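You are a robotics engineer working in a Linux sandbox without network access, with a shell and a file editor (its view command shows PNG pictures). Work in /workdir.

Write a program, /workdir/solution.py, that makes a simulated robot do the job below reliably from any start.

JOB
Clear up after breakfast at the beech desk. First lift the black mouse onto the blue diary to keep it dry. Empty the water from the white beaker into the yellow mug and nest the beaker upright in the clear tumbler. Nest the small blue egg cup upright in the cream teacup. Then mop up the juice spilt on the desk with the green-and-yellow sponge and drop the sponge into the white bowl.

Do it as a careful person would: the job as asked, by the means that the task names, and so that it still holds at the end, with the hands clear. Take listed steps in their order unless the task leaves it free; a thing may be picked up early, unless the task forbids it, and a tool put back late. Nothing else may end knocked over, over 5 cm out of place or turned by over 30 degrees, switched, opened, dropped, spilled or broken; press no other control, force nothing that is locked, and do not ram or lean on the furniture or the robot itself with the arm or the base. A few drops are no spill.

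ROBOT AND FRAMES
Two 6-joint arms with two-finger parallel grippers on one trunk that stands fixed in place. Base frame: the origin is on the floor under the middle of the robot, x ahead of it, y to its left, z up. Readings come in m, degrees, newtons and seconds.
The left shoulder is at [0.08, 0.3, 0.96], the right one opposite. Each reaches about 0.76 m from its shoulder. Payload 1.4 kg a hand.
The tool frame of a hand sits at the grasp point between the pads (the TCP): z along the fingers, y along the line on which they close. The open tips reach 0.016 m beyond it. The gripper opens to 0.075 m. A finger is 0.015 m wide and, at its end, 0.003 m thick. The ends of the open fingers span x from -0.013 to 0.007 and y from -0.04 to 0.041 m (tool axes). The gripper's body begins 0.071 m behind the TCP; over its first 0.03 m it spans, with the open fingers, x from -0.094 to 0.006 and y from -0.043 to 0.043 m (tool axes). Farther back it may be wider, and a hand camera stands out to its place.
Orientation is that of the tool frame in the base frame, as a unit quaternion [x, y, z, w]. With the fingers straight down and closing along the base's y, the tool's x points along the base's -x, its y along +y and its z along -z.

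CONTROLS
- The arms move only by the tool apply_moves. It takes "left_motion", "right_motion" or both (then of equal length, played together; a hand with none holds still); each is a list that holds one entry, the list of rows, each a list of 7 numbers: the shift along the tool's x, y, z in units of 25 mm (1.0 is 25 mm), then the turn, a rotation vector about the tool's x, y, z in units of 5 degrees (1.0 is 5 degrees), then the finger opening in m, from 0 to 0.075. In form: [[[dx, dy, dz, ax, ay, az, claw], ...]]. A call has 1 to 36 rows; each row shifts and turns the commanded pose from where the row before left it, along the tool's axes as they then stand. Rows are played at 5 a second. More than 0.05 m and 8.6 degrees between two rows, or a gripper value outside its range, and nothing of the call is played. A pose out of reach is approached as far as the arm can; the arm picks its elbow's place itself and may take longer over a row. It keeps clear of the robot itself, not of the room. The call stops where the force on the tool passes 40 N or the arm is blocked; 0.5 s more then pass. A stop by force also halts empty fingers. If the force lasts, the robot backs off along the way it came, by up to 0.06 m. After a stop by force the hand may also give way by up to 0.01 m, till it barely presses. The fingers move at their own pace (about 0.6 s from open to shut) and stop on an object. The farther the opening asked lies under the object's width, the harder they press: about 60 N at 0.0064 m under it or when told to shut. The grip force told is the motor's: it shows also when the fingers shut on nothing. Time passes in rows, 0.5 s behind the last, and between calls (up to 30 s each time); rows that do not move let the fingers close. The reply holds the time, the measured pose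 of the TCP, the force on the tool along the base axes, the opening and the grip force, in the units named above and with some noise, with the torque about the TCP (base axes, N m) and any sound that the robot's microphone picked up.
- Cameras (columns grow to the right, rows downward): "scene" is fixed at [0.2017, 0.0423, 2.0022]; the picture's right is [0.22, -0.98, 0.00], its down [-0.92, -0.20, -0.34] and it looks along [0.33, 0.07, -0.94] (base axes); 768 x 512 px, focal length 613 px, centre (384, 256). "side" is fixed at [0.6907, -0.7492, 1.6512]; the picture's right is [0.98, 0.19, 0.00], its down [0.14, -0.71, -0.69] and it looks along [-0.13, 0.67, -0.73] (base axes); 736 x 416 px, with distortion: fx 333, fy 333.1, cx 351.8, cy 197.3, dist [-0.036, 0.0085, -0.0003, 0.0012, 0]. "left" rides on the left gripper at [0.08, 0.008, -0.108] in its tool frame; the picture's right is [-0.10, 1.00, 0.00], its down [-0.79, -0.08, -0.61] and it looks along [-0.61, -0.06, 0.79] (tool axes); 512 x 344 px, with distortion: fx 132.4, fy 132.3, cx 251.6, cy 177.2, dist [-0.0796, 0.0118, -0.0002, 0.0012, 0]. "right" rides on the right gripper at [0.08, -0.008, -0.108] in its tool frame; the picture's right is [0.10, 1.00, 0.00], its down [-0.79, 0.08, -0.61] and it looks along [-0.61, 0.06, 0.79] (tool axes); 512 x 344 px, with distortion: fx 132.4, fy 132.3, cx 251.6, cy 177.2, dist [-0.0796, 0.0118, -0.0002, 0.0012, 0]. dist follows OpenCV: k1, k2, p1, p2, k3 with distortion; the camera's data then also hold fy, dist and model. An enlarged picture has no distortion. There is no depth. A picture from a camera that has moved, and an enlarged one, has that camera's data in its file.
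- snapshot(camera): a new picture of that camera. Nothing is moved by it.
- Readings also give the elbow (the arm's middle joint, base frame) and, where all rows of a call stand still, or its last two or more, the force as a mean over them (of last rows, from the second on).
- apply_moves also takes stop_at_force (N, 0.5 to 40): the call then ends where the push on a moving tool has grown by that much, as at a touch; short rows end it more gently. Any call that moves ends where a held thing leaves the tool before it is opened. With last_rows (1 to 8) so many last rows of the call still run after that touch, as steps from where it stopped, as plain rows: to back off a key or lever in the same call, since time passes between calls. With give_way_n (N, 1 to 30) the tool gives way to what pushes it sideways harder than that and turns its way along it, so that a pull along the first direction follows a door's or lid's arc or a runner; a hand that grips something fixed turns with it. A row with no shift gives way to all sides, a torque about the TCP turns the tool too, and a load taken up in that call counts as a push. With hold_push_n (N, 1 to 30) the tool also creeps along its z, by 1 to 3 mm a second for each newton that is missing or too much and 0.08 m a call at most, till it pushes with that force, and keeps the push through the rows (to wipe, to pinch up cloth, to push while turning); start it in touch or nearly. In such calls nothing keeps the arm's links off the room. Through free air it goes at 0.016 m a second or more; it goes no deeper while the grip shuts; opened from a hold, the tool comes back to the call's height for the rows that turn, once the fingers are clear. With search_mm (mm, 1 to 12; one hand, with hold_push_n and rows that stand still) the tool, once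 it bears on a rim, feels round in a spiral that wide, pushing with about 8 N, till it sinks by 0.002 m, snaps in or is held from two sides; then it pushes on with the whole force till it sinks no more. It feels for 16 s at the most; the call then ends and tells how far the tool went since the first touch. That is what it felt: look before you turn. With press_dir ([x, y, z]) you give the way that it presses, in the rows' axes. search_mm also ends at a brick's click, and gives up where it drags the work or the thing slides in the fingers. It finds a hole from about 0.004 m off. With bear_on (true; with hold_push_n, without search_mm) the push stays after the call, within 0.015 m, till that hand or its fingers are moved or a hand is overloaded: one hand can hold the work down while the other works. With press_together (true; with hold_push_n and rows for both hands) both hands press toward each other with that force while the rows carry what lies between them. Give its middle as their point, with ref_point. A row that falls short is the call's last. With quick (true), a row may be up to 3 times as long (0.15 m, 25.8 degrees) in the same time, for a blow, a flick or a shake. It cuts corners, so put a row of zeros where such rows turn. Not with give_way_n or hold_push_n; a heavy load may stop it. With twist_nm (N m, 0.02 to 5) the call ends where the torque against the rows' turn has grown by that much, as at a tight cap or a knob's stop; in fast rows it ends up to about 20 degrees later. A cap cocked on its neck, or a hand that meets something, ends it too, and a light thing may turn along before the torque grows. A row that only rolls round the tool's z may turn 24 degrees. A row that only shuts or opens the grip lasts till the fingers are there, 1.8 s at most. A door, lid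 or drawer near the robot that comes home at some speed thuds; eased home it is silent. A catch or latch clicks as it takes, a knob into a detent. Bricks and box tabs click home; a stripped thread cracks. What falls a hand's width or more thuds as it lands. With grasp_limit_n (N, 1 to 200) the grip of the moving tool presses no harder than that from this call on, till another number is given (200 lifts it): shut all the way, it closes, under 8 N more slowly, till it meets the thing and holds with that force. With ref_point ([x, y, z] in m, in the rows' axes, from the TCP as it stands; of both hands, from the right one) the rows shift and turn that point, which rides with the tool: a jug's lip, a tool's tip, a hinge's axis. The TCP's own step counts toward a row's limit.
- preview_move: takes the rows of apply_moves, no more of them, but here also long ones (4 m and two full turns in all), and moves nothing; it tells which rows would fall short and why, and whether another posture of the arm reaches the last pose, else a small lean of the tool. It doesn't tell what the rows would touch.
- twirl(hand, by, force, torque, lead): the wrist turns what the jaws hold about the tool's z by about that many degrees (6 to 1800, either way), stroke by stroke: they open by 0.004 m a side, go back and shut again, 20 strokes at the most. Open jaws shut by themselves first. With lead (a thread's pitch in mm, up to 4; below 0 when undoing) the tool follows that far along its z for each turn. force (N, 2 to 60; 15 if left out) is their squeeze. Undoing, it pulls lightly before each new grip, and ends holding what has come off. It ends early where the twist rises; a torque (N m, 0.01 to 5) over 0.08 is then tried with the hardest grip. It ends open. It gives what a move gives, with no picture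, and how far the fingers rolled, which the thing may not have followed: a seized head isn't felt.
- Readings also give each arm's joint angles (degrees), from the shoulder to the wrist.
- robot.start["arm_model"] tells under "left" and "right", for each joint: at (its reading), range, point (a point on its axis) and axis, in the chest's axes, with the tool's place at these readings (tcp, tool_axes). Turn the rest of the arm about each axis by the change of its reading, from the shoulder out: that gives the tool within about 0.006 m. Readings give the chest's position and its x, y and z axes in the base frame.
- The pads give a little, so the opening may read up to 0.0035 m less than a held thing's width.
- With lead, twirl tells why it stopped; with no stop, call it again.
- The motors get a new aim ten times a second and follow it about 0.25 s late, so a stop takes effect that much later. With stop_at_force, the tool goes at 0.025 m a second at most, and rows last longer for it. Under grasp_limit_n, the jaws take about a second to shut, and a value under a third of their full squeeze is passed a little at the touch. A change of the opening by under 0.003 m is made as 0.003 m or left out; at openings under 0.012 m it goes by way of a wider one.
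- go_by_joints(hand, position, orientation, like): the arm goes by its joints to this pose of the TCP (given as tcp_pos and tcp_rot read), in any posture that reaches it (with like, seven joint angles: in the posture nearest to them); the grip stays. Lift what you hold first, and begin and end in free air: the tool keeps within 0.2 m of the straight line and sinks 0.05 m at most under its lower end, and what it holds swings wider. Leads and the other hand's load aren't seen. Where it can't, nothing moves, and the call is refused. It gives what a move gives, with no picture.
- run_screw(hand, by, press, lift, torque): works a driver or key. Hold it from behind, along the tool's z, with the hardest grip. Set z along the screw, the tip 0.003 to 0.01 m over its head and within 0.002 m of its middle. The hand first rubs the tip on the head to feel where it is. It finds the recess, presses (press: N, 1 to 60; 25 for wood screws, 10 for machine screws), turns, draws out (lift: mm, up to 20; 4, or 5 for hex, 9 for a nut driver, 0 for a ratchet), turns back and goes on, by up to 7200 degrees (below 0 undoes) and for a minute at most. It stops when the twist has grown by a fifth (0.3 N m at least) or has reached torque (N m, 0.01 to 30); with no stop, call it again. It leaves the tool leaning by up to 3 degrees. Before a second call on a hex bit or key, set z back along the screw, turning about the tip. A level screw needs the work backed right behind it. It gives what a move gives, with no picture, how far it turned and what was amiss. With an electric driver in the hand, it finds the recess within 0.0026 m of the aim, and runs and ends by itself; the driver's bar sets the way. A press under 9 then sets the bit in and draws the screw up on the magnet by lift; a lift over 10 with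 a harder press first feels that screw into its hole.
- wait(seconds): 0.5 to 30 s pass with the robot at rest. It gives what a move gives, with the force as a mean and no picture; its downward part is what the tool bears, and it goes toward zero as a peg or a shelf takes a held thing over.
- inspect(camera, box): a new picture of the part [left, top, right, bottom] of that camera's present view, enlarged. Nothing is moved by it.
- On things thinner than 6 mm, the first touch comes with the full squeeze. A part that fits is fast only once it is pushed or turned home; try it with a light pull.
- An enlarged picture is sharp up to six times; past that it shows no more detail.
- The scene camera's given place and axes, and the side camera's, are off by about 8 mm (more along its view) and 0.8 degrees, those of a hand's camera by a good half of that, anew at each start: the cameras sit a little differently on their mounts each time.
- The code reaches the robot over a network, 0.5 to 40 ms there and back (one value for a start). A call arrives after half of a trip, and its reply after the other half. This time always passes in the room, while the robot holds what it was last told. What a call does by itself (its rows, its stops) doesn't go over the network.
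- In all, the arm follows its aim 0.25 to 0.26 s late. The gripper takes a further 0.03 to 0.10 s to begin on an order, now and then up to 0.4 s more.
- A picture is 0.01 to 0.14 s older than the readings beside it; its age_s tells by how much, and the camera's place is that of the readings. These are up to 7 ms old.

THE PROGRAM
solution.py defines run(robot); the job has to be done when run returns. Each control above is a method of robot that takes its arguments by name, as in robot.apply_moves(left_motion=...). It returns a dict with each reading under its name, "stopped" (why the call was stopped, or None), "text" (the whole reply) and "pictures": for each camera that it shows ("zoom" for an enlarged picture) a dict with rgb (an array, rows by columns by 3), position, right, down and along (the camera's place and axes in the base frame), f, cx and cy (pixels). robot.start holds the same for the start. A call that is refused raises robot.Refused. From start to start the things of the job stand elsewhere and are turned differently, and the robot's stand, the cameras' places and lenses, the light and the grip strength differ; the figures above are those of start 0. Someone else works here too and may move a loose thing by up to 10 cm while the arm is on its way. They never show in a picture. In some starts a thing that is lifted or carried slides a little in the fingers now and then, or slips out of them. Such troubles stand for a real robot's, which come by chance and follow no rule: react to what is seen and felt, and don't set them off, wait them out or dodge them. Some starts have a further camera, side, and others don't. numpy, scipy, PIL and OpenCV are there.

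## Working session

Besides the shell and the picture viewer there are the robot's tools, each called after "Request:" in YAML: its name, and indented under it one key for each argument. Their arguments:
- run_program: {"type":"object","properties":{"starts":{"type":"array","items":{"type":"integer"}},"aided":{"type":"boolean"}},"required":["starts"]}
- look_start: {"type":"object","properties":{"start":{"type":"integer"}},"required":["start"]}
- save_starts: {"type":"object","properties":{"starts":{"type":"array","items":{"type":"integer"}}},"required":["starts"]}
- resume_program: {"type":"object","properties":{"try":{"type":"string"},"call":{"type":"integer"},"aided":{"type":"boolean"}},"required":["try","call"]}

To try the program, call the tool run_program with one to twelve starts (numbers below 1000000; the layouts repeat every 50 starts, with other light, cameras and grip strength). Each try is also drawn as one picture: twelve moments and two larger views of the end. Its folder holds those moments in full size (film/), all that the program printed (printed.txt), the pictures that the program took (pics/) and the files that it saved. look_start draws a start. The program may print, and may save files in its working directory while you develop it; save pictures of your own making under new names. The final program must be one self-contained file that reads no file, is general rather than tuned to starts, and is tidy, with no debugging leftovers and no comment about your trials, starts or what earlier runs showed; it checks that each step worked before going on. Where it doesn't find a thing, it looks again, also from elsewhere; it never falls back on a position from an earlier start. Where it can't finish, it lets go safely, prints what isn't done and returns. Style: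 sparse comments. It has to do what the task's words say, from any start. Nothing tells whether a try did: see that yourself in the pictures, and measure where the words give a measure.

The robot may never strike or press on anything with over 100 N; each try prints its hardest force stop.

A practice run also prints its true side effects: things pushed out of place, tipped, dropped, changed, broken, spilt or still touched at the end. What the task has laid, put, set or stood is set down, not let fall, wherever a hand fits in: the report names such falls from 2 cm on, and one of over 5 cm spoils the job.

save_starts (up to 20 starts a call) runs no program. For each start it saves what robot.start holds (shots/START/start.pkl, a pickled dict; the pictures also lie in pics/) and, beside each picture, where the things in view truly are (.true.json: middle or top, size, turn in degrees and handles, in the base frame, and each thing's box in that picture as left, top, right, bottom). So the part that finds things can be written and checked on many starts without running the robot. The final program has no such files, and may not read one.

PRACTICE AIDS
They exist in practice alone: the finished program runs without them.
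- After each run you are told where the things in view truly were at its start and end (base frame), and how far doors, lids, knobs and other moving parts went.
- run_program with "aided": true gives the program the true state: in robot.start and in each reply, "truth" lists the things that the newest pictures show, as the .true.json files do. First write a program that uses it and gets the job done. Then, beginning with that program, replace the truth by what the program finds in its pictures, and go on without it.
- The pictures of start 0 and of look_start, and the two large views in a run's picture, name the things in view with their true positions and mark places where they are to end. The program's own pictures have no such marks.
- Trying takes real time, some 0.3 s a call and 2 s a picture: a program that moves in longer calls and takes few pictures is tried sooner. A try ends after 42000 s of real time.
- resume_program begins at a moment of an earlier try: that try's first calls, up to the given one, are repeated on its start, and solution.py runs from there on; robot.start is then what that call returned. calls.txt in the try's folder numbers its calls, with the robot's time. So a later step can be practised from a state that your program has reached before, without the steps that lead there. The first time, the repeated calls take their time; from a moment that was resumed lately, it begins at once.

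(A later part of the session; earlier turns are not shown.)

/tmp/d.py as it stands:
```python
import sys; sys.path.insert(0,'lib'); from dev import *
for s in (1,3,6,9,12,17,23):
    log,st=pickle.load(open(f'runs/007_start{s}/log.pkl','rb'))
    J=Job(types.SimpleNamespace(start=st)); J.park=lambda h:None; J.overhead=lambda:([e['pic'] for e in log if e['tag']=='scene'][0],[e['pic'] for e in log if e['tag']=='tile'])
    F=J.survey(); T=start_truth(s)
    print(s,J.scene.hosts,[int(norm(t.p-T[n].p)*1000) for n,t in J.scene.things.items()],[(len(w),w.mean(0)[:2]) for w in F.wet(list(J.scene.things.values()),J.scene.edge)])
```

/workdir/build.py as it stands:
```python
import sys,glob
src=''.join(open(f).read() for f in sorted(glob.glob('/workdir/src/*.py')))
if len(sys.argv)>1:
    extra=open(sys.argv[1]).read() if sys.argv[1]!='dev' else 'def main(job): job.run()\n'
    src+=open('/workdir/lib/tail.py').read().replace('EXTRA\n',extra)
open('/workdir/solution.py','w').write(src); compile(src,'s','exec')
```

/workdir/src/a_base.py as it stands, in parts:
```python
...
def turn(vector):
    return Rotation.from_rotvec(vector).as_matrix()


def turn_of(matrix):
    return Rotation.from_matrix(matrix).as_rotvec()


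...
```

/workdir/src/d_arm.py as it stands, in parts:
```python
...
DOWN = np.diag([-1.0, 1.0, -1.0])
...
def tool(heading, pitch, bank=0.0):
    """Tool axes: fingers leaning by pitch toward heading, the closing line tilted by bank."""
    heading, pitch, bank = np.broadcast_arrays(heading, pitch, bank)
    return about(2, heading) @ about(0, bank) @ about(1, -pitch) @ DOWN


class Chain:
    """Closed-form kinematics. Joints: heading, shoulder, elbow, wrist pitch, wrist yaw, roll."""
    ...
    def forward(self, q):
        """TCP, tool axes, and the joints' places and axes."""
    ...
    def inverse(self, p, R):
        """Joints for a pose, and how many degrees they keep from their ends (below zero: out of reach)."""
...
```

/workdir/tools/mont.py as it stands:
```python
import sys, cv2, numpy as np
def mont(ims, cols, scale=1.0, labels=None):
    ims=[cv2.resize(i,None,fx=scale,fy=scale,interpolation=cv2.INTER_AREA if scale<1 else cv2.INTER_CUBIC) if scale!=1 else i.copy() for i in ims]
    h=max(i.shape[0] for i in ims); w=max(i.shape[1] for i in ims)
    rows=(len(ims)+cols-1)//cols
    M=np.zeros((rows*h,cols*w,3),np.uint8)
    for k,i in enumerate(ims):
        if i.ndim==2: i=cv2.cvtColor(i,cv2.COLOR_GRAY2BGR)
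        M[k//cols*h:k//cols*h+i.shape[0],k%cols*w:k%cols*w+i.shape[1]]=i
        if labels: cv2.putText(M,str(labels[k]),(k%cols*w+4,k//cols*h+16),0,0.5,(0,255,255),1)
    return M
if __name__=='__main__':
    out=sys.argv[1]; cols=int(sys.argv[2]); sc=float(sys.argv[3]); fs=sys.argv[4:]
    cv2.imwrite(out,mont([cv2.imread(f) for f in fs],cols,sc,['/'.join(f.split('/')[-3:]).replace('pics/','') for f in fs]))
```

View /workdir/view/a.png

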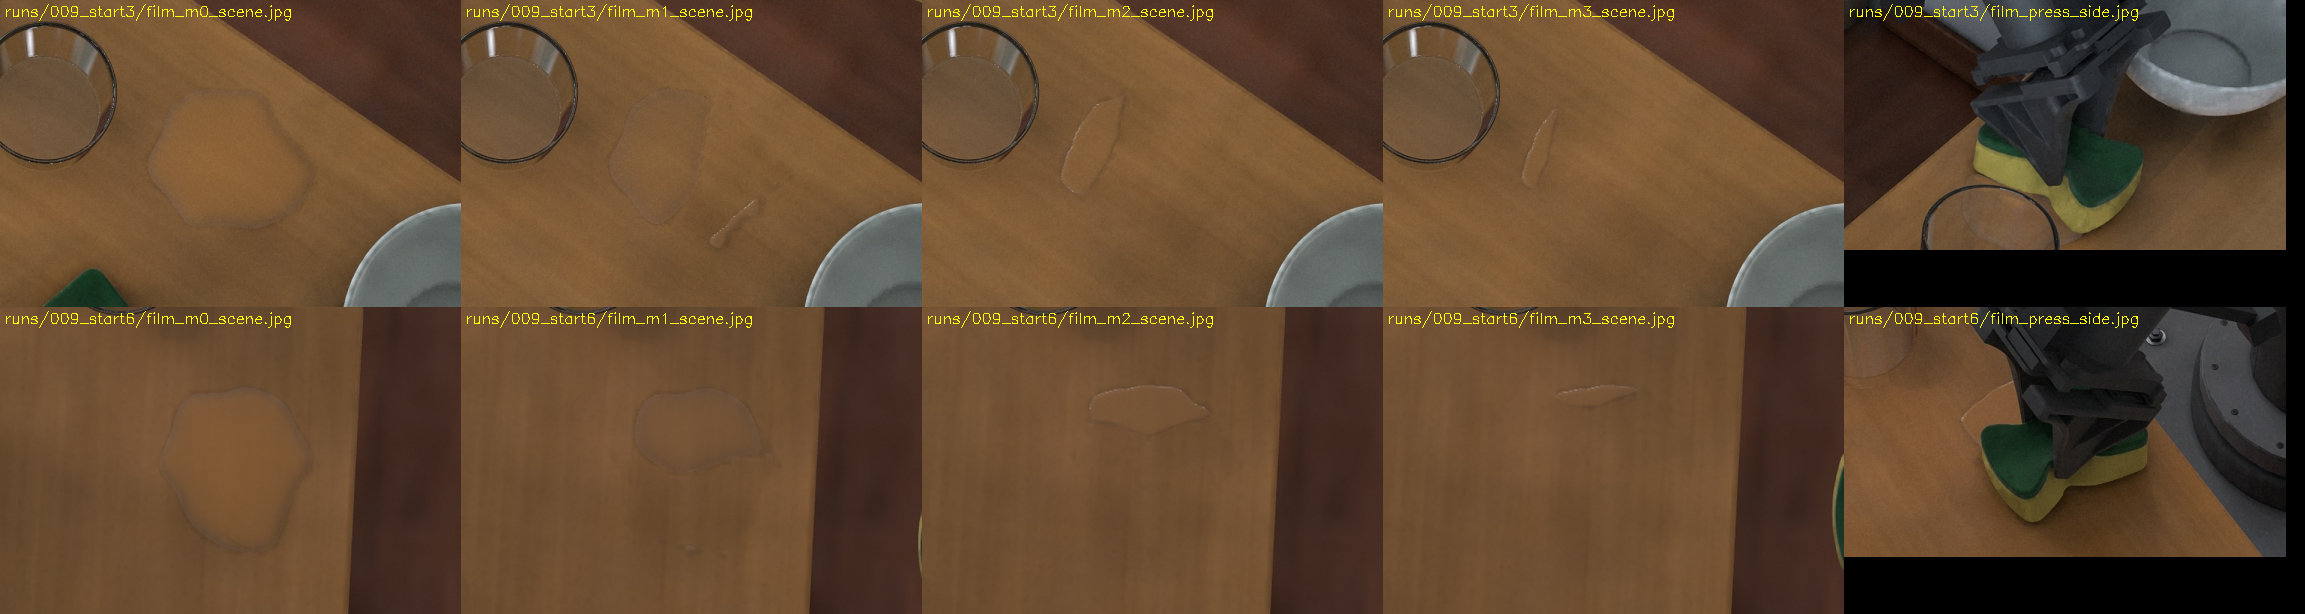

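```bash
cd /workdir && ls runs/009_start3/film; cat runs/009_start3/printed.txt | tail -30; python3 - <<'E'
import cv2,numpy as np
ims=[]
for s,n in ((3,20),(6,24)):
    im=cv2.imread(f'runs/009_start{s}/survey{n:03d}.jpg'); ims.append(im[150:500,150:800])
cv2.imwrite('view/a.png',np.hstack(ims))
E
```

```text
00_0s.png
01_3s.png
02_14s.png
03_20s.png
04_25s.png
05_38s.png
06_44s.png
07_56s.png
08_63s.png
09_69s.png
10_79s.png
11_79s.png
sim 78 real 903
```

View /workdir/view/a.png

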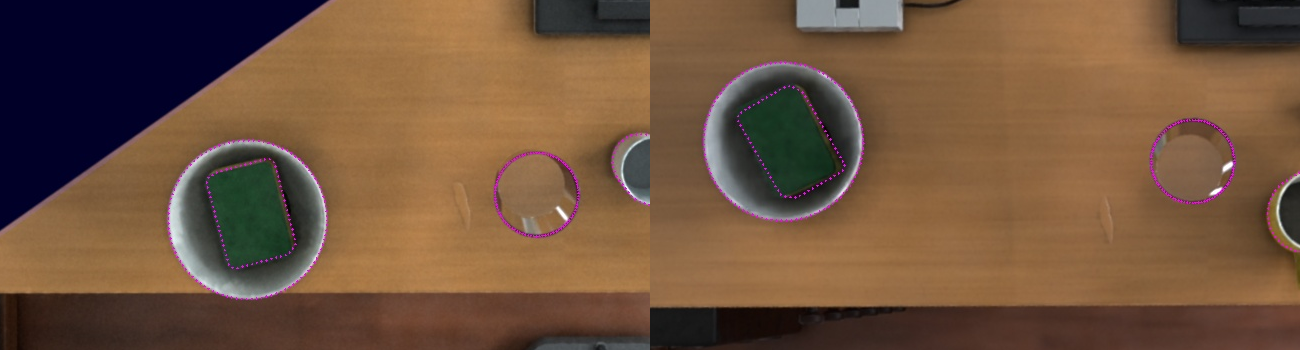

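View /workdir/runs/009_start3/film.png

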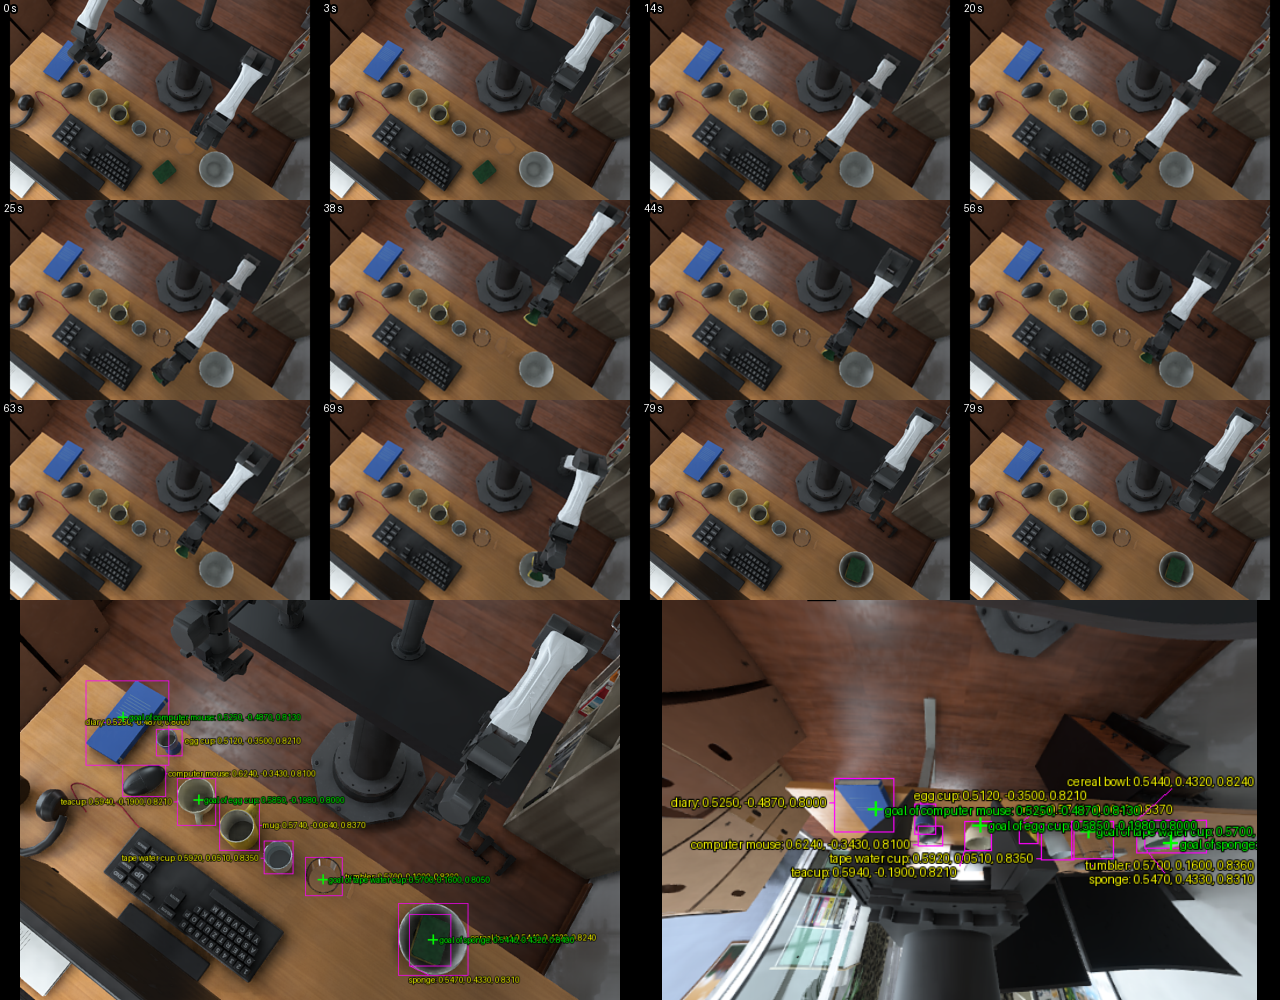

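```bash
cd /workdir && export OMP_NUM_THREADS=1 && cat > /tmp/j.py <<'E'
import sys; sys.path.insert(0,'/workdir/lib')
from dev import *
np.set_printoptions(precision=2,suppress=True,linewidth=220,formatter={'float':lambda v:'%5.2f'%v})
for run in sys.argv[1:]:
    moves,start=pickle.load(open(f'/workdir/runs/{run}/moves.pkl','rb'))
    h='left'; ch=Chain(start,h)
    p=np.array(start[h+'_tcp_pos']); R=Rotation.from_quat(start[h+'_tcp_rot']).as_matrix()
    print(p,Rotation.from_matrix(R).as_quat())
    p=np.array([0.4,0.3,0.885]); R=DOWN.copy()
    q0=ch.inverse(np.array(start[h+'_tcp_pos']),Rotation.from_quat(start[h+'_tcp_rot']).as_matrix())[0]
    c0=ch.inverse(p,R)[0]
    for n,k,r in moves:
        if h+'_motion' not in k: continue
        cs=[c0]
        for row in k[h+'_motion'][0]:
            row=np.array(row); p=p+R@row[:3]*0.025; R=R@turn(np.radians(row[3:6]*5)); cs.append(ch.inverse(p,R)[0])
        pr,Rr=np.array(r[h+'_tcp_pos']),Rotation.from_quat(r[h+'_tcp_rot']).as_matrix()
        q=ch.inverse(pr,Rr)[0]; c=cs[-1]
        _,_,pl,ax=ch.forward(q); F=np.array(r[h+'_contact_force']); T=np.array(r[h+'_wrist_torque'])
        tau=np.sum(np.cross(ax,pr-pl)*F,1)+ax@T
        print('%5.1f %2d'%(r['time'],len(cs)-1),'dq',np.clip(q-q0,-9.9,9.9)[:5],'lag',(c-q)[:5],'tau',tau[:5],'el %3.0f'%q[2])
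        q0=q;c0=c
E
python3 /tmp/j.py 009_start3
```

```text
[ 0.40  0.30  0.89] [-0.00  1.00 -0.00  0.00]
  1.7  6 dq [-0.40 -9.90  9.90 -1.81  0.25] lag [-0.57  0.35 -0.21  0.32  0.50] tau [ 0.01 -0.29 -1.31 -0.97 -0.02] el 119
  8.5  7 dq [ 2.53  9.90 -9.90  9.45 -0.13] lag [ 0.14  1.71 -2.31  1.47  0.34] tau [-0.30  0.85  2.06  1.50 -0.17] el  75
 10.5  7 dq [-9.32 -4.37 -7.90 -9.90 -0.50] lag [-0.47  0.54 -1.81  0.39  0.56] tau [ 0.33  1.61  1.98  1.13  0.09] el  67
 12.9  8 dq [ 3.08  9.90 -9.90 -9.90 -5.81] lag [-0.00  2.73 -3.99  2.27 -0.07] tau [-0.42  2.09  3.77  3.50 -0.13] el  41
 14.4  4 dq [ 0.58  1.20  4.58 -4.76 -0.66] lag [-0.11  2.42 -2.99  1.43 -0.06] tau [-1.02  1.65  3.43  3.10 -0.29] el  45
 15.1  1 dq [-0.21  0.48 -1.54  1.22 -0.15] lag [-0.25  2.09 -2.86  1.41  0.18] tau [ 0.05  2.34  3.87  3.33 -0.06] el  44
 16.6  4 dq [ 0.22  1.81  5.17 -6.94 -0.53] lag [-0.15  1.55 -1.88  1.05 -0.02] tau [-0.02 -0.77 -2.03 -1.85  0.08] el  49
 17.3  1 dq [-0.26 -0.12 -0.19  1.38  0.11] lag [-0.24  0.57 -1.76  0.73  0.29] tau [ 0.24  0.85  0.95  0.64  0.03] el  49
 18.2  2 dq [ 0.20 -0.08  0.26 -1.25 -0.41] lag [-0.09  0.13 -1.83  0.71  0.28] tau [ 0.24  1.73  2.48  1.86  0.05] el  49
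 18.9  1 dq [-0.19 -0.30 -0.71  0.11  0.27] lag [-0.24  0.03 -1.83  0.60  0.43] tau [-0.16  2.22  2.55  1.72 -0.05] el  48
 19.9  1 dq [ 0.00 -1.06  1.19  0.86  0.23] lag [-0.37  0.50 -2.25  1.36  0.50] tau [-0.37  1.76  2.28  1.63 -0.12] el  49
 20.6  1 dq [-0.14  0.00 -2.00 -0.29  0.38] lag [-0.27  1.66 -1.61  0.59  0.18] tau [ 0.20  0.44  1.89  1.89 -0.03] el  47
 21.8  3 dq [ 0.19  0.20  2.46 -0.75 -0.41] lag [-0.10  1.89 -2.46  1.26  0.17] tau [-0.49  1.35  3.41  3.02 -0.25] el  50
 25.4  2 dq [ 0.03  0.49 -1.18  0.45 -0.08] lag [-0.13  1.41 -1.28  0.81  0.26] tau [ 0.24 -0.13  0.09  0.18  0.06] el  49
 27.0  5 dq [-0.01 -0.80 -3.29  5.06  0.03] lag [-0.14 -0.09 -1.73  0.75  0.26] tau [ 0.18  2.49  3.00  2.18  0.06] el  45
 29.4  9 dq [ 1.18 -9.90  9.90 -9.90  9.90] lag [-0.06  0.06 -0.39 -0.30  0.50] tau [-0.63 -0.68 -1.88 -1.02 -0.23] el 116
 31.2  6 dq [ 0.14  3.42  1.84 -6.30  0.69] lag [-0.27  1.11 -0.47 -0.07  0.74] tau [ 0.09 -0.55 -1.11 -0.55  0.01] el 118
 32.3  3 dq [-0.22  1.59 -0.29 -1.19  0.23] lag [-0.31  1.27 -0.99 -0.53  0.56] tau [ 0.26  0.06  1.38  0.87  0.08] el 117
 35.4  5 dq [-0.05 -5.20 -2.73  8.69  0.15] lag [-0.31 -0.30 -1.19  0.52  0.47] tau [-0.41  1.66  1.20  0.44 -0.23] el 115
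 38.2 11 dq [-1.40 -9.90  9.90  9.90  1.03] lag [-0.80  0.71 -0.32  0.63  0.97] tau [ 0.19 -0.40 -1.29 -0.85  0.06] el 141
 40.8 10 dq [ 3.95  9.90 -9.90 -9.90 -4.21] lag [-0.20  1.29 -1.33 -0.26 -0.14] tau [-0.26  0.66  2.00  1.17 -0.05] el 117
 43.0  8 dq [-0.32  5.25  1.84 -6.21  0.22] lag [-0.44  1.15 -0.46  0.18  0.49] tau [ 0.55 -0.51 -0.08  0.04  0.20] el 119
 44.1  3 dq [ 0.14  1.29  0.51 -2.92 -0.24] lag [-0.59  1.72 -0.34  0.60  0.96] tau [ 0.12 -1.35 -0.29  0.00  0.02] el 120
 46.2  8 dq [-6.62  0.76 -1.46  0.45  6.02] lag [-0.75  1.37 -0.83  1.73 -0.32] tau [ 1.14 -0.80 -0.03  0.06  0.43] el 118
 47.9  5 dq [-0.01 -5.26 -2.82  8.45 -0.01] lag [-0.40 -0.28 -1.19  0.82  0.06] tau [ 0.28  1.73  1.60  0.68  0.10] el 115
 50.7 11 dq [-4.80 -9.90  9.90  9.90  3.10] lag [-0.48  0.87 -0.14 -0.05  0.83] tau [ 0.17 -0.61 -1.63 -0.97  0.11] el 142
 53.2 10 dq [ 9.90  9.90 -9.90 -9.90 -8.50] lag [-0.16  1.27 -1.74  0.44 -0.08] tau [-0.50  0.29  1.73  1.06 -0.11] el 114
 55.2  7 dq [-0.33  3.87  1.20 -3.32  0.33] lag [-0.46  1.30 -0.79  0.04  0.71] tau [-0.18 -0.96 -0.38 -0.10 -0.05] el 115
 56.3  3 dq [-0.09  1.72  0.15 -2.12  0.21] lag [-0.54  1.40 -0.28 -0.23  0.87] tau [ 0.21 -1.52 -1.35 -0.58  0.06] el 115
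 61.3 22 dq [-5.13 -1.19  2.06 -1.27  4.35] lag [-0.62  0.18 -0.07  0.22  0.21] tau [-0.16 -0.30 -0.67 -0.33 -0.08] el 117
 62.9  5 dq [ 0.00 -5.61 -2.93  8.50  0.00] lag [-0.45  0.30 -1.59  0.69  0.31] tau [-0.22  1.23  1.77  0.88 -0.08] el 114
 65.7 11 dq [-4.10 -9.90  9.90  9.90  3.06] lag [-0.62  0.36  0.28 -0.20  0.71] tau [-0.10 -0.35 -1.29 -0.88 -0.06] el 140
 68.8 12 dq [ 9.90  9.90 -9.90 -3.98 -8.80] lag [-0.36  1.05 -1.21  0.59  0.25] tau [-0.23  0.83  2.61  1.63 -0.08] el 100
 69.8  2 dq [ 0.28  0.37  3.15 -5.07 -0.37] lag [-0.23  1.03 -0.13 -0.60 -0.07] tau [-0.30 -1.01 -0.93 -0.36 -0.08] el 103
 71.6  6 dq [ 0.19  5.15  4.59 -9.83 -0.98] lag [-0.35  1.02 -0.17 -0.34  0.42] tau [-0.27 -0.94 -1.14 -0.53 -0.04] el 107
 73.0  4 dq [ 0.03  1.95  1.57 -4.19  0.13] lag [-0.42  1.35 -0.08 -0.14  0.46] tau [-0.73 -1.19 -0.54 -0.12 -0.21] el 109
 74.1  2 dq [ 0.00 -0.02  0.03 -0.01 -0.00] lag [-0.42  1.37 -0.11 -0.12  0.46] tau [-0.10 -0.99 -0.69 -0.27  0.03] el 109
 76.0  7 dq [-0.14 -6.05 -4.95  9.90  0.12] lag [-0.31 -0.24 -1.24  0.89  0.32] tau [-0.51  0.99  0.81  0.28 -0.17] el 104
 78.5 10 dq [-9.90 -9.90  9.90  9.90  2.09] lag [-1.01  0.52 -0.41  0.68  0.75] tau [ 0.05  0.05  0.14 -0.02  0.03] el 118
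```

```bash
cd /workdir && cat > exp/e3.py <<'E'
def main(job):
    L,Rr=job.hands; rb=job.robot
    cmd={}; out=[]
    for h in job.hands: cmd[h.name]=h.chain.inverse(np.array([0.4,0.3*h.side,0.885]),DOWN)[0]
    def go(targets,n,tag):
        kw={}
        for h in job.hands:
            qs=np.linspace(cmd[h.name],targets[h.name],n+1); P,A=h.chain.forward(qs)[:2]
            kw[h.name+'_motion']=[[[*((P[i+1]-P[i])@A[i]/0.025),*(np.degrees(turn_of(A[i].T@A[i+1]))/5),0.075] for i in range(n)]]
            kw[h.name+'_motion']=np.array(kw[h.name+'_motion']).tolist()
            cmd[h.name]=targets[h.name]
        rec(rb.apply_moves(**kw),tag)
    def rec(r,tag):
        for h in job.hands: h.reading=r
        out.append((tag,r['time'],{h.name:(cmd[h.name].copy(),h.q,r[h.name+'_joint angles'],r[h.name+'_contact_force'],r[h.name+'_wrist_torque']) for h in job.hands}))
        pickle.dump(out,open('ident.pkl','wb'))
    go({h.name:h.chain.inverse(np.array([0.45,0.3*h.side,1.0]),tool(0,20))[0] for h in job.hands},7,'up')
    go({'left':L.chain.inverse(np.array([0.68,0.27,0.96]),tool(-10,48))[0],'right':Rr.chain.inverse(np.array([0.56,-0.25,0.96]),tool(10,35))[0]},10,'out')
    def step(d,n=1,tag='s'): go({k:v+np.array(d) for k,v in cmd.items()},n,tag)
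    def wait(s): rec(rb.wait(seconds=s),'w')
    wait(0.5); wait(0.5); wait(2)
    u=np.array([0.6,-1,1,1,0.6,0.6])
    for sgn,cnt in ((1,9),(-1,12)):
        for i in range(cnt): step(sgn*0.35*u)
        wait(1)
    for size,n in ((2.5,1),(2.5,6),(1.5,1),(1.5,4)):
        for sgn in (1,-1):
            step(sgn*size*u,n,'b%d'%n); wait(0.5)
    u=np.array([0.6,1,1,-1,0.6,0.6])
    for size,n in ((2.5,1),(2.5,6),(4,3)):
        for sgn in (1,-1):
            step(sgn*size*u*[1,.5,1,1,1,1],n,'c%d'%n); wait(0.5)
E
python3 build.py exp/e3.py
```

```text
(no output)
```

Request:
run_program:
  starts: [3]
  aided: true

```text
start 3: the program ran to its end; ended at 58 s after 56 calls; force stops 0; side effects: none; picture: runs/010_start3/film.png
truly, at the start (base frame, m): computer mouse middle [0.624, -0.343, 0.81], turned -115.0 degrees; diary middle [0.525, -0.487, 0.8], turned 2.0 degrees; tape water cup middle [0.592, 0.051, 0.835], turned 147.0 degrees; mug middle [0.574, -0.064, 0.837], turned -176.0 degrees; tumbler middle [0.57, 0.16, 0.836], turned -90.0 degrees; egg cup middle [0.512, -0.35, 0.821], turned -5.0 degrees; teacup middle [0.594, -0.19, 0.821], turned 42.0 degrees; sponge middle [0.682, 0.253, 0.806]; cereal bowl middle [0.544, 0.432, 0.824], turned 95.0 degrees; audio lead middle [0.726, -0.401, 0.792]; keyboard minus key middle [0.751, -0.233, 0.82], slid to -0.0 (shut 0.0, open 0.002); keyboard plus key middle [0.751, -0.193, 0.82], slid to -0.0 (shut 0.0, open 0.002); keyboard right key middle [0.779, -0.233, 0.82], slid to -0.0 (shut 0.0, open 0.002); keyboard left key middle [0.779, -0.193, 0.82], slid to -0.0 (shut 0.0, open 0.002); memory stick dock middle [0.76, 0.48, 0.802], turned -90.0 degrees; keyboard key y middle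 [0.768, 0.116, 0.817], slid to -0.0 (shut 0.0, open 0.002)
truly, at the end (base frame, m): computer mouse middle [0.624, -0.343, 0.81], turned -115.0 degrees; diary middle [0.525, -0.487, 0.8], turned 2.0 degrees; tape water cup middle [0.592, 0.051, 0.835], turned 147.0 degrees; mug middle [0.574, -0.064, 0.837], turned -176.0 degrees; tumbler middle [0.57, 0.16, 0.836], turned -90.0 degrees; egg cup middle [0.512, -0.35, 0.821], turned -5.0 degrees; teacup middle [0.594, -0.19, 0.821], turned 42.0 degrees; sponge middle [0.682, 0.253, 0.806]; cereal bowl middle [0.544, 0.432, 0.824], turned 95.0 degrees; stick dock lead middle [0.841, 0.275, 0.802]; keyboard key y middle [0.768, 0.116, 0.817], slid to -0.0 (shut 0.0, open 0.002); keyboard key a middle [0.791, 0.123, 0.817], slid to -0.0 (shut 0.0, open 0.002); keyboard minus key middle [0.751, -0.233, 0.82], slid to -0.0 (shut 0.0, open 0.002); keyboard key q middle [0.813, 0.13, 0.817], slid to -0.0 (shut 0.0, open 0.002); keyboard key x middle [0.768, 0.096, 0.817], slid to -0.0 (shut 0.0, open 0.002); keyboard plus key middle [0.751, -0.193, 0.82], slid to -0.0 (shut 0.0, open 0.002)
truly, parts that move: keyboard minus key slides from 0 (shut) to 2 (open) mm: -0 at the start, -0 to -0 on the way, -0 at the end; keyboard plus key slides from 0 (shut) to 2 (open) mm: -0 at the start, -0 to -0 on the way, -0 at the end; keyboard right key slides from 0 (shut) to 2 (open) mm: -0 at the start, -0 to -0 on the way, -0 at the end; keyboard left key slides from 0 (shut) to 2 (open) mm: -0 at the start, -0 to -0 on the way, -0 at the end; keyboard key y slides from 0 (shut) to 2 (open) mm: -0 at the start, -0 to -0 on the way, -0 at the end; keyboard down key slides from 0 (shut) to 2 (open) mm: -0 at the start, -0 to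 -0 on the way, -0 at the end; keyboard key a slides from 0 (shut) to 2 (open) mm: -0 at the start, -0 to -0 on the way, -0 at the end; keyboard key q slides from 0 (shut) to 2 (open) mm: -0 at the start, -0 to -0 on the way, -0 at the end
sim 58 real 271
```

```bash
cd /workdir && cat runs/010_start3/log.txt; python3 - <<'E'
import pickle,numpy as np
np.set_printoptions(suppress=True,linewidth=220,formatter={'float':lambda v:'%5.2f'%v})
out=pickle.load(open('runs/010_start3/ident.pkl','rb'))
prev=None
for tag,t,d in out:
    s='%-3s %5.1f'%(tag,t)
    for h in ('left','right'):
        c,q,ja,F,T=d[h]
        if prev: s+=' | dc%5.2f dq%s lag%s'%((c-prev[h][0])[2],np.clip(q-prev[h][1],-9,9)[1:4],(c-q)[:6 if h=='left' else 4])
    print(s); prev=d
print(out[2][2]['left'][1],out[2][2]['right'][1])
E
```

```text
  57.6 {'apply_moves': [37, 179], 'wait': [19, 95]}
up    2.0
out   4.5 | dc-31.15 dq[ 9.00 -9.00 -9.00] lag[-0.51  1.71 -1.93  0.56 -0.03 -0.06] | dc-3.49 dq[ 9.00 -3.62 -9.00] lag[ 0.27  1.27 -1.30 -0.41]
w     5.5 | dc 0.00 dq[ 0.01 -0.06  0.05] lag[-0.51  1.71 -1.87  0.50 -0.03 -0.06] | dc 0.00 dq[ 0.05 -0.10  0.02] lag[ 0.28  1.22 -1.21 -0.43]
w     6.5 | dc 0.00 dq[ 0.00 -0.00 -0.00] lag[-0.50  1.71 -1.87  0.51 -0.04 -0.05] | dc 0.00 dq[ 0.02 -0.04  0.01] lag[ 0.29  1.20 -1.17 -0.44]
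w     9.0 | dc 0.00 dq[ 0.04 -0.07  0.03] lag[-0.48  1.67 -1.81  0.48 -0.06 -0.04] | dc 0.00 dq[ 0.03 -0.04  0.01] lag[ 0.27  1.17 -1.13 -0.45]
s     9.7 | dc 0.35 dq[-0.11  0.23 -0.22] lag[-0.35  1.43 -1.69  1.05  0.11  0.08] | dc 0.35 dq[-0.06  0.05 -0.21] lag[ 0.40  0.88 -0.83  0.10]
s    10.4 | dc 0.35 dq[ 0.13 -0.28  0.77] lag[-0.30  0.95 -1.06  0.63  0.37  0.26] | dc 0.35 dq[-0.11  0.64 -0.32] lag[ 0.48  0.64 -1.12  0.77]
s    11.1 | dc 0.35 dq[ 0.10  0.42  0.27] lag[-0.17  0.50 -1.13  0.72  0.54  0.22] | dc 0.35 dq[ 0.04  0.02  0.29] lag[ 0.44  0.24 -0.80  0.83]
s    11.8 | dc 0.35 dq[-0.25  0.70 -0.22] lag[-0.02  0.40 -1.48  1.29  0.27  0.41] | dc 0.35 dq[ 0.03  0.16  0.52] lag[ 0.62 -0.14 -0.61  0.66]
s    12.5 | dc 0.35 dq[ 0.08  0.06  0.39] lag[-0.14 -0.03 -1.19  1.25  0.48  0.28] | dc 0.35 dq[-0.60  0.97 -0.04] lag[ 0.47  0.11 -1.23  1.05]
s    13.2 | dc 0.35 dq[-0.65  0.82 -0.04] lag[-0.16  0.28 -1.66  1.64  0.68  0.12] | dc 0.35 dq[-0.44  0.34  0.17] lag[ 0.54  0.20 -1.22  1.23]
s    13.9 | dc 0.35 dq[-0.26  0.06  0.43] lag[-0.03  0.19 -1.37  1.56  0.47  0.19] | dc 0.35 dq[-0.05  0.08  0.66] lag[ 0.50 -0.10 -0.95  0.92]
s    14.6 | dc 0.35 dq[-0.31  0.44  0.99] lag[-0.13  0.14 -1.46  0.92  0.59  0.41] | dc 0.35 dq[-0.62  0.84  0.34] lag[ 0.46  0.16 -1.44  0.93]
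s    15.3 | dc 0.35 dq[-0.29  0.25  0.29] lag[-0.12  0.08 -1.36  0.98  0.44  0.14] | dc 0.35 dq[-0.23  0.12  0.10] lag[ 0.55  0.04 -1.21  1.18]
w    16.8 | dc 0.00 dq[-0.15  0.25 -0.20] lag[-0.15  0.23 -1.61  1.18  0.57  0.17] | dc 0.00 dq[-0.02  0.05 -0.03] lag[ 0.53  0.06 -1.26  1.22]
s    17.5 | dc-0.35 dq[ 0.07 -1.03  0.45] lag[-0.25  0.50 -0.93  0.38  0.36 -0.05] | dc-0.35 dq[ 0.01  0.02 -0.03] lag[ 0.39  0.40 -1.64  0.90]
s    18.2 | dc-0.35 dq[ 0.01  0.04 -0.55] lag[-0.33  0.84 -1.31  0.59  0.24 -0.20] | dc-0.35 dq[ 0.11 -0.81  0.24] lag[ 0.30  0.64 -1.18  0.31]
s    19.0 | dc-0.35 dq[ 0.11 -1.08  0.34] lag[-0.47  1.08 -0.58 -0.11  0.09 -0.19] | dc-0.35 dq[-0.06  0.15 -0.56] lag[ 0.14  1.05 -1.68  0.52]
s    19.8 | dc-0.35 dq[ 0.01  0.36 -0.88] lag[-0.47  1.42 -1.30  0.42 -0.05 -0.39] | dc-0.35 dq[ 0.07 -0.33 -0.46] lag[-0.00  1.33 -1.70  0.63]
s    20.8 | dc-0.35 dq[ 0.47 -0.73 -0.10] lag[-0.56  1.30 -0.92  0.17  0.05 -0.22] | dc-0.35 dq[ 0.37 -0.47 -0.10] lag[-0.03  1.31 -1.58  0.38]
s    21.5 | dc-0.35 dq[ 0.22 -0.24  0.12] lag[-0.51  1.43 -1.03 -0.30  0.07 -0.08] | dc-0.35 dq[ 0.42 -0.49  0.09] lag[ 0.12  1.23 -1.44 -0.06]
s    22.2 | dc-0.35 dq[ 0.36 -0.37 -0.24] lag[-0.40  1.42 -1.00 -0.41 -0.16 -0.22] | dc-0.35 dq[ 0.20 -0.18 -1.08] lag[ 0.06  1.39 -1.61  0.67]
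s    22.9 | dc-0.35 dq[ 0.09  0.15 -1.11] lag[-0.47  1.68 -1.51  0.36 -0.08 -0.26] | dc-0.35 dq[ 0.21 -0.16 -0.48] lag[ 0.06  1.53 -1.80  0.80]
s    23.6 | dc-0.35 dq[ 0.39 -0.00 -0.28] lag[-0.42  1.63 -1.85  0.28  0.03 -0.33] | dc-0.35 dq[ 0.81 -0.84  0.27] lag[ 0.01  1.07 -1.31  0.18]
s    24.4 | dc-0.35 dq[ 0.14 -0.34 -0.67] lag[-0.51  1.84 -1.86  0.61  0.23 -0.33] | dc-0.35 dq[ 0.17 -0.29 -0.44] lag[ 0.10  1.25 -1.37  0.27]
s    25.1 | dc-0.35 dq[ 0.48 -0.74  0.10] lag[-0.47  1.71 -1.47  0.16  0.21 -0.33] | dc-0.35 dq[ 0.10 -0.09 -0.27] lag[ 0.05  1.51 -1.63  0.19]
s    25.8 | dc-0.35 dq[ 0.69 -0.13 -1.09] lag[-0.43  1.36 -1.69  0.90 -0.02 -0.41] | dc-0.35 dq[ 0.53 -0.44 -0.30] lag[-0.07  1.33 -1.54  0.13]
w    27.3 | dc 0.00 dq[-0.19  0.42 -0.38] lag[-0.44  1.56 -2.11  1.28 -0.01 -0.41] | dc 0.00 dq[ 0.03 -0.06  0.04] lag[-0.08  1.30 -1.48  0.10]
b1   28.0 | dc 2.50 dq[-1.23  2.52  2.09] lag[-0.21  0.29 -2.13  1.69  0.89  0.08] | dc 2.50 dq[-0.77  1.79  1.64] lag[ 0.45 -0.43 -0.77  0.96]
w    29.0 | dc 0.00 dq[-0.04  0.09 -0.05] lag[-0.24  0.33 -2.22  1.74  0.91  0.06] | dc 0.00 dq[-0.08  0.15 -0.07] lag[ 0.38 -0.35 -0.92  1.03]
b1   29.7 | dc-2.50 dq[ 0.72 -1.94 -1.85] lag[-0.57  2.10 -2.78  1.09  0.13 -0.35] | dc-2.50 dq[ 0.76 -2.28 -1.40] lag[-0.05  1.39 -1.14 -0.08]
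w    30.7 | dc 0.00 dq[ 0.05 -0.19  0.09] lag[-0.53  2.06 -2.59  1.00  0.22 -0.29] | dc 0.00 dq[-0.01  0.05 -0.40] lag[ 0.04  1.40 -1.19  0.33]
b6   32.4 | dc 2.50 dq[-0.85  2.07  2.13] lag[-0.08  0.41 -2.16  1.37  0.59  0.33] | dc 2.50 dq[-1.01  2.27  1.82] lag[ 0.44 -0.09 -0.96  1.01]
w    33.4 | dc 0.00 dq[ 0.01 -0.11  0.10] lag[-0.08  0.40 -2.06  1.27  0.59  0.33] | dc 0.00 dq[ 0.00  0.02 -0.02] lag[ 0.42 -0.09 -0.98  1.03]
b6   35.1 | dc-2.50 dq[ 0.86 -2.42 -2.27] lag[-0.44  2.04 -2.14  1.05 -0.10 -0.19] | dc-2.50 dq[ 0.96 -1.70 -1.75] lag[ 0.06  1.45 -1.78  0.28]
w    36.1 | dc 0.00 dq[-0.01  0.09 -0.08] lag[-0.45  2.06 -2.23  1.12 -0.09 -0.20] | dc 0.00 dq[ 0.00  0.04 -0.04] lag[ 0.05  1.44 -1.82  0.33]
b1   36.9 | dc 1.50 dq[-0.11  0.93  1.73] lag[-0.00  0.67 -1.66  0.89  0.58  0.20] | dc 1.50 dq[-0.33  1.51  0.60] lag[ 0.46  0.27 -1.83  1.23]
w    37.9 | dc 0.00 dq[ 0.01 -0.08  0.08] lag[-0.01  0.66 -1.58  0.82  0.59  0.19] | dc 0.00 dq[ 0.01  0.01 -0.02] lag[ 0.38  0.26 -1.84  1.24]
b1   38.7 | dc-1.50 dq[ 0.19 -1.02 -1.85] lag[-0.53  1.97 -2.06  1.17  0.03 -0.35] | dc-1.50 dq[ 0.14 -1.45 -0.69] lag[-0.06  1.62 -1.89  0.43]
w    39.7 | dc 0.00 dq[ 0.04  0.05  0.01] lag[-0.52  1.94 -2.11  1.15  0.02 -0.35] | dc 0.00 dq[-0.00  0.02 -0.02] lag[-0.05  1.62 -1.91  0.46]
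b4   41.0 | dc 1.50 dq[-0.13  1.11  1.48] lag[-0.08  0.56 -1.72  1.17  0.55  0.36] | dc 1.50 dq[-0.13  0.58  0.83] lag[ 0.43  0.26 -0.99  1.13]
w    42.0 | dc 0.00 dq[-0.00  0.03 -0.02] lag[-0.08  0.56 -1.75  1.20  0.55  0.36] | dc 0.00 dq[ 0.00  0.00  0.00] lag[ 0.43  0.26 -0.99  1.13]
b4   43.3 | dc-1.50 dq[ 0.23 -1.42 -0.77] lag[-0.50  1.83 -1.83  0.47  0.14 -0.16] | dc-1.50 dq[ 0.61 -1.38 -1.02] lag[ 0.01  1.15 -1.12  0.64]
w    44.3 | dc 0.00 dq[ 0.01 -0.06  0.05] lag[-0.50  1.83 -1.77  0.42  0.14 -0.16] | dc 0.00 dq[-0.00  0.05 -0.04] lag[ 0.03  1.15 -1.16  0.69]
c1   45.1 | dc 2.50 dq[ 1.06  2.99 -3.22] lag[ 0.13  2.01 -2.26  1.14  0.40  0.39] | dc 2.50 dq[ 1.10  2.42 -2.50] lag[ 0.54  1.30 -1.08  0.69]
w    46.1 | dc 0.00 dq[-0.01  0.07 -0.06] lag[ 0.12  2.02 -2.32  1.21  0.36  0.50] | dc 0.00 dq[-0.01 -0.04  0.05] lag[ 0.50  1.30 -1.04  0.64]
c1   46.9 | dc-2.50 dq[-0.05 -1.88  2.13] lag[-0.46  0.82 -2.94  1.58 -0.19 -0.17] | dc-2.50 dq[-0.17 -1.54  1.91] lag[-0.05  0.23 -2.00  1.23]
w    47.9 | dc 0.00 dq[ 0.06 -0.29  0.22] lag[-0.35  0.76 -2.65  1.36 -0.27 -0.10] | dc 0.00 dq[ 0.02 -0.04  0.01] lag[-0.05  0.20 -1.97  1.22]
c6   49.6 | dc 2.50 dq[ 0.07  1.34 -1.72] lag[-0.15  1.94 -1.49  0.58  0.72  0.26] | dc 2.50 dq[ 0.11  1.42 -1.73] lag[ 0.35  1.34 -0.89  0.44]
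w    50.6 | dc 0.00 dq[ 0.01  0.03  0.00] lag[-0.15  1.94 -1.52  0.58  0.67  0.37] | dc 0.00 dq[ 0.01  0.01 -0.02] lag[ 0.31  1.33 -0.89  0.46]
c6   52.3 | dc-2.50 dq[-0.25 -1.31  1.84] lag[-0.41  0.94 -2.71  1.23 -0.07 -0.20] | dc-2.50 dq[-0.13 -1.39  1.97] lag[-0.05  0.21 -2.00  1.00]
w    53.3 | dc 0.00 dq[ 0.15 -0.22  0.07] lag[-0.35  0.79 -2.50  1.17 -0.12 -0.15] | dc 0.00 dq[ 0.00  0.00  0.00] lag[-0.05  0.21 -2.00  1.00]
c3   54.4 | dc 4.00 dq[ 1.22  2.10 -2.76] lag[-0.00  1.57 -0.60 -0.07  0.33  0.44] | dc 4.00 dq[ 0.47  3.17 -3.33] lag[ 0.44  1.74 -1.17  0.33]
w    55.5 | dc 0.00 dq[ 0.01 -0.05  0.05] lag[-0.08  1.56 -0.55 -0.12  0.49  0.44] | dc 0.00 dq[-0.03  0.02  0.01] lag[ 0.44  1.76 -1.19  0.32]
c3   56.5 | dc-4.00 dq[-0.92 -1.77  2.40] lag[-0.42  0.49 -2.77  1.48 -0.07 -0.21] | dc-4.00 dq[-0.31 -3.09  3.20] lag[ 0.04  0.07 -2.10  1.12]
w    57.6 | dc 0.00 dq[ 0.04 -0.15  0.10] lag[-0.40  0.44 -2.63  1.38 -0.09 -0.20] | dc 0.00 dq[ 0.02 -0.05  0.03] lag[ 0.06  0.05 -2.05  1.09]
[-0.97 48.02 50.68 33.28 -6.29  5.78] [ 4.87 27.99 77.64 39.88  2.45 -3.87]
```

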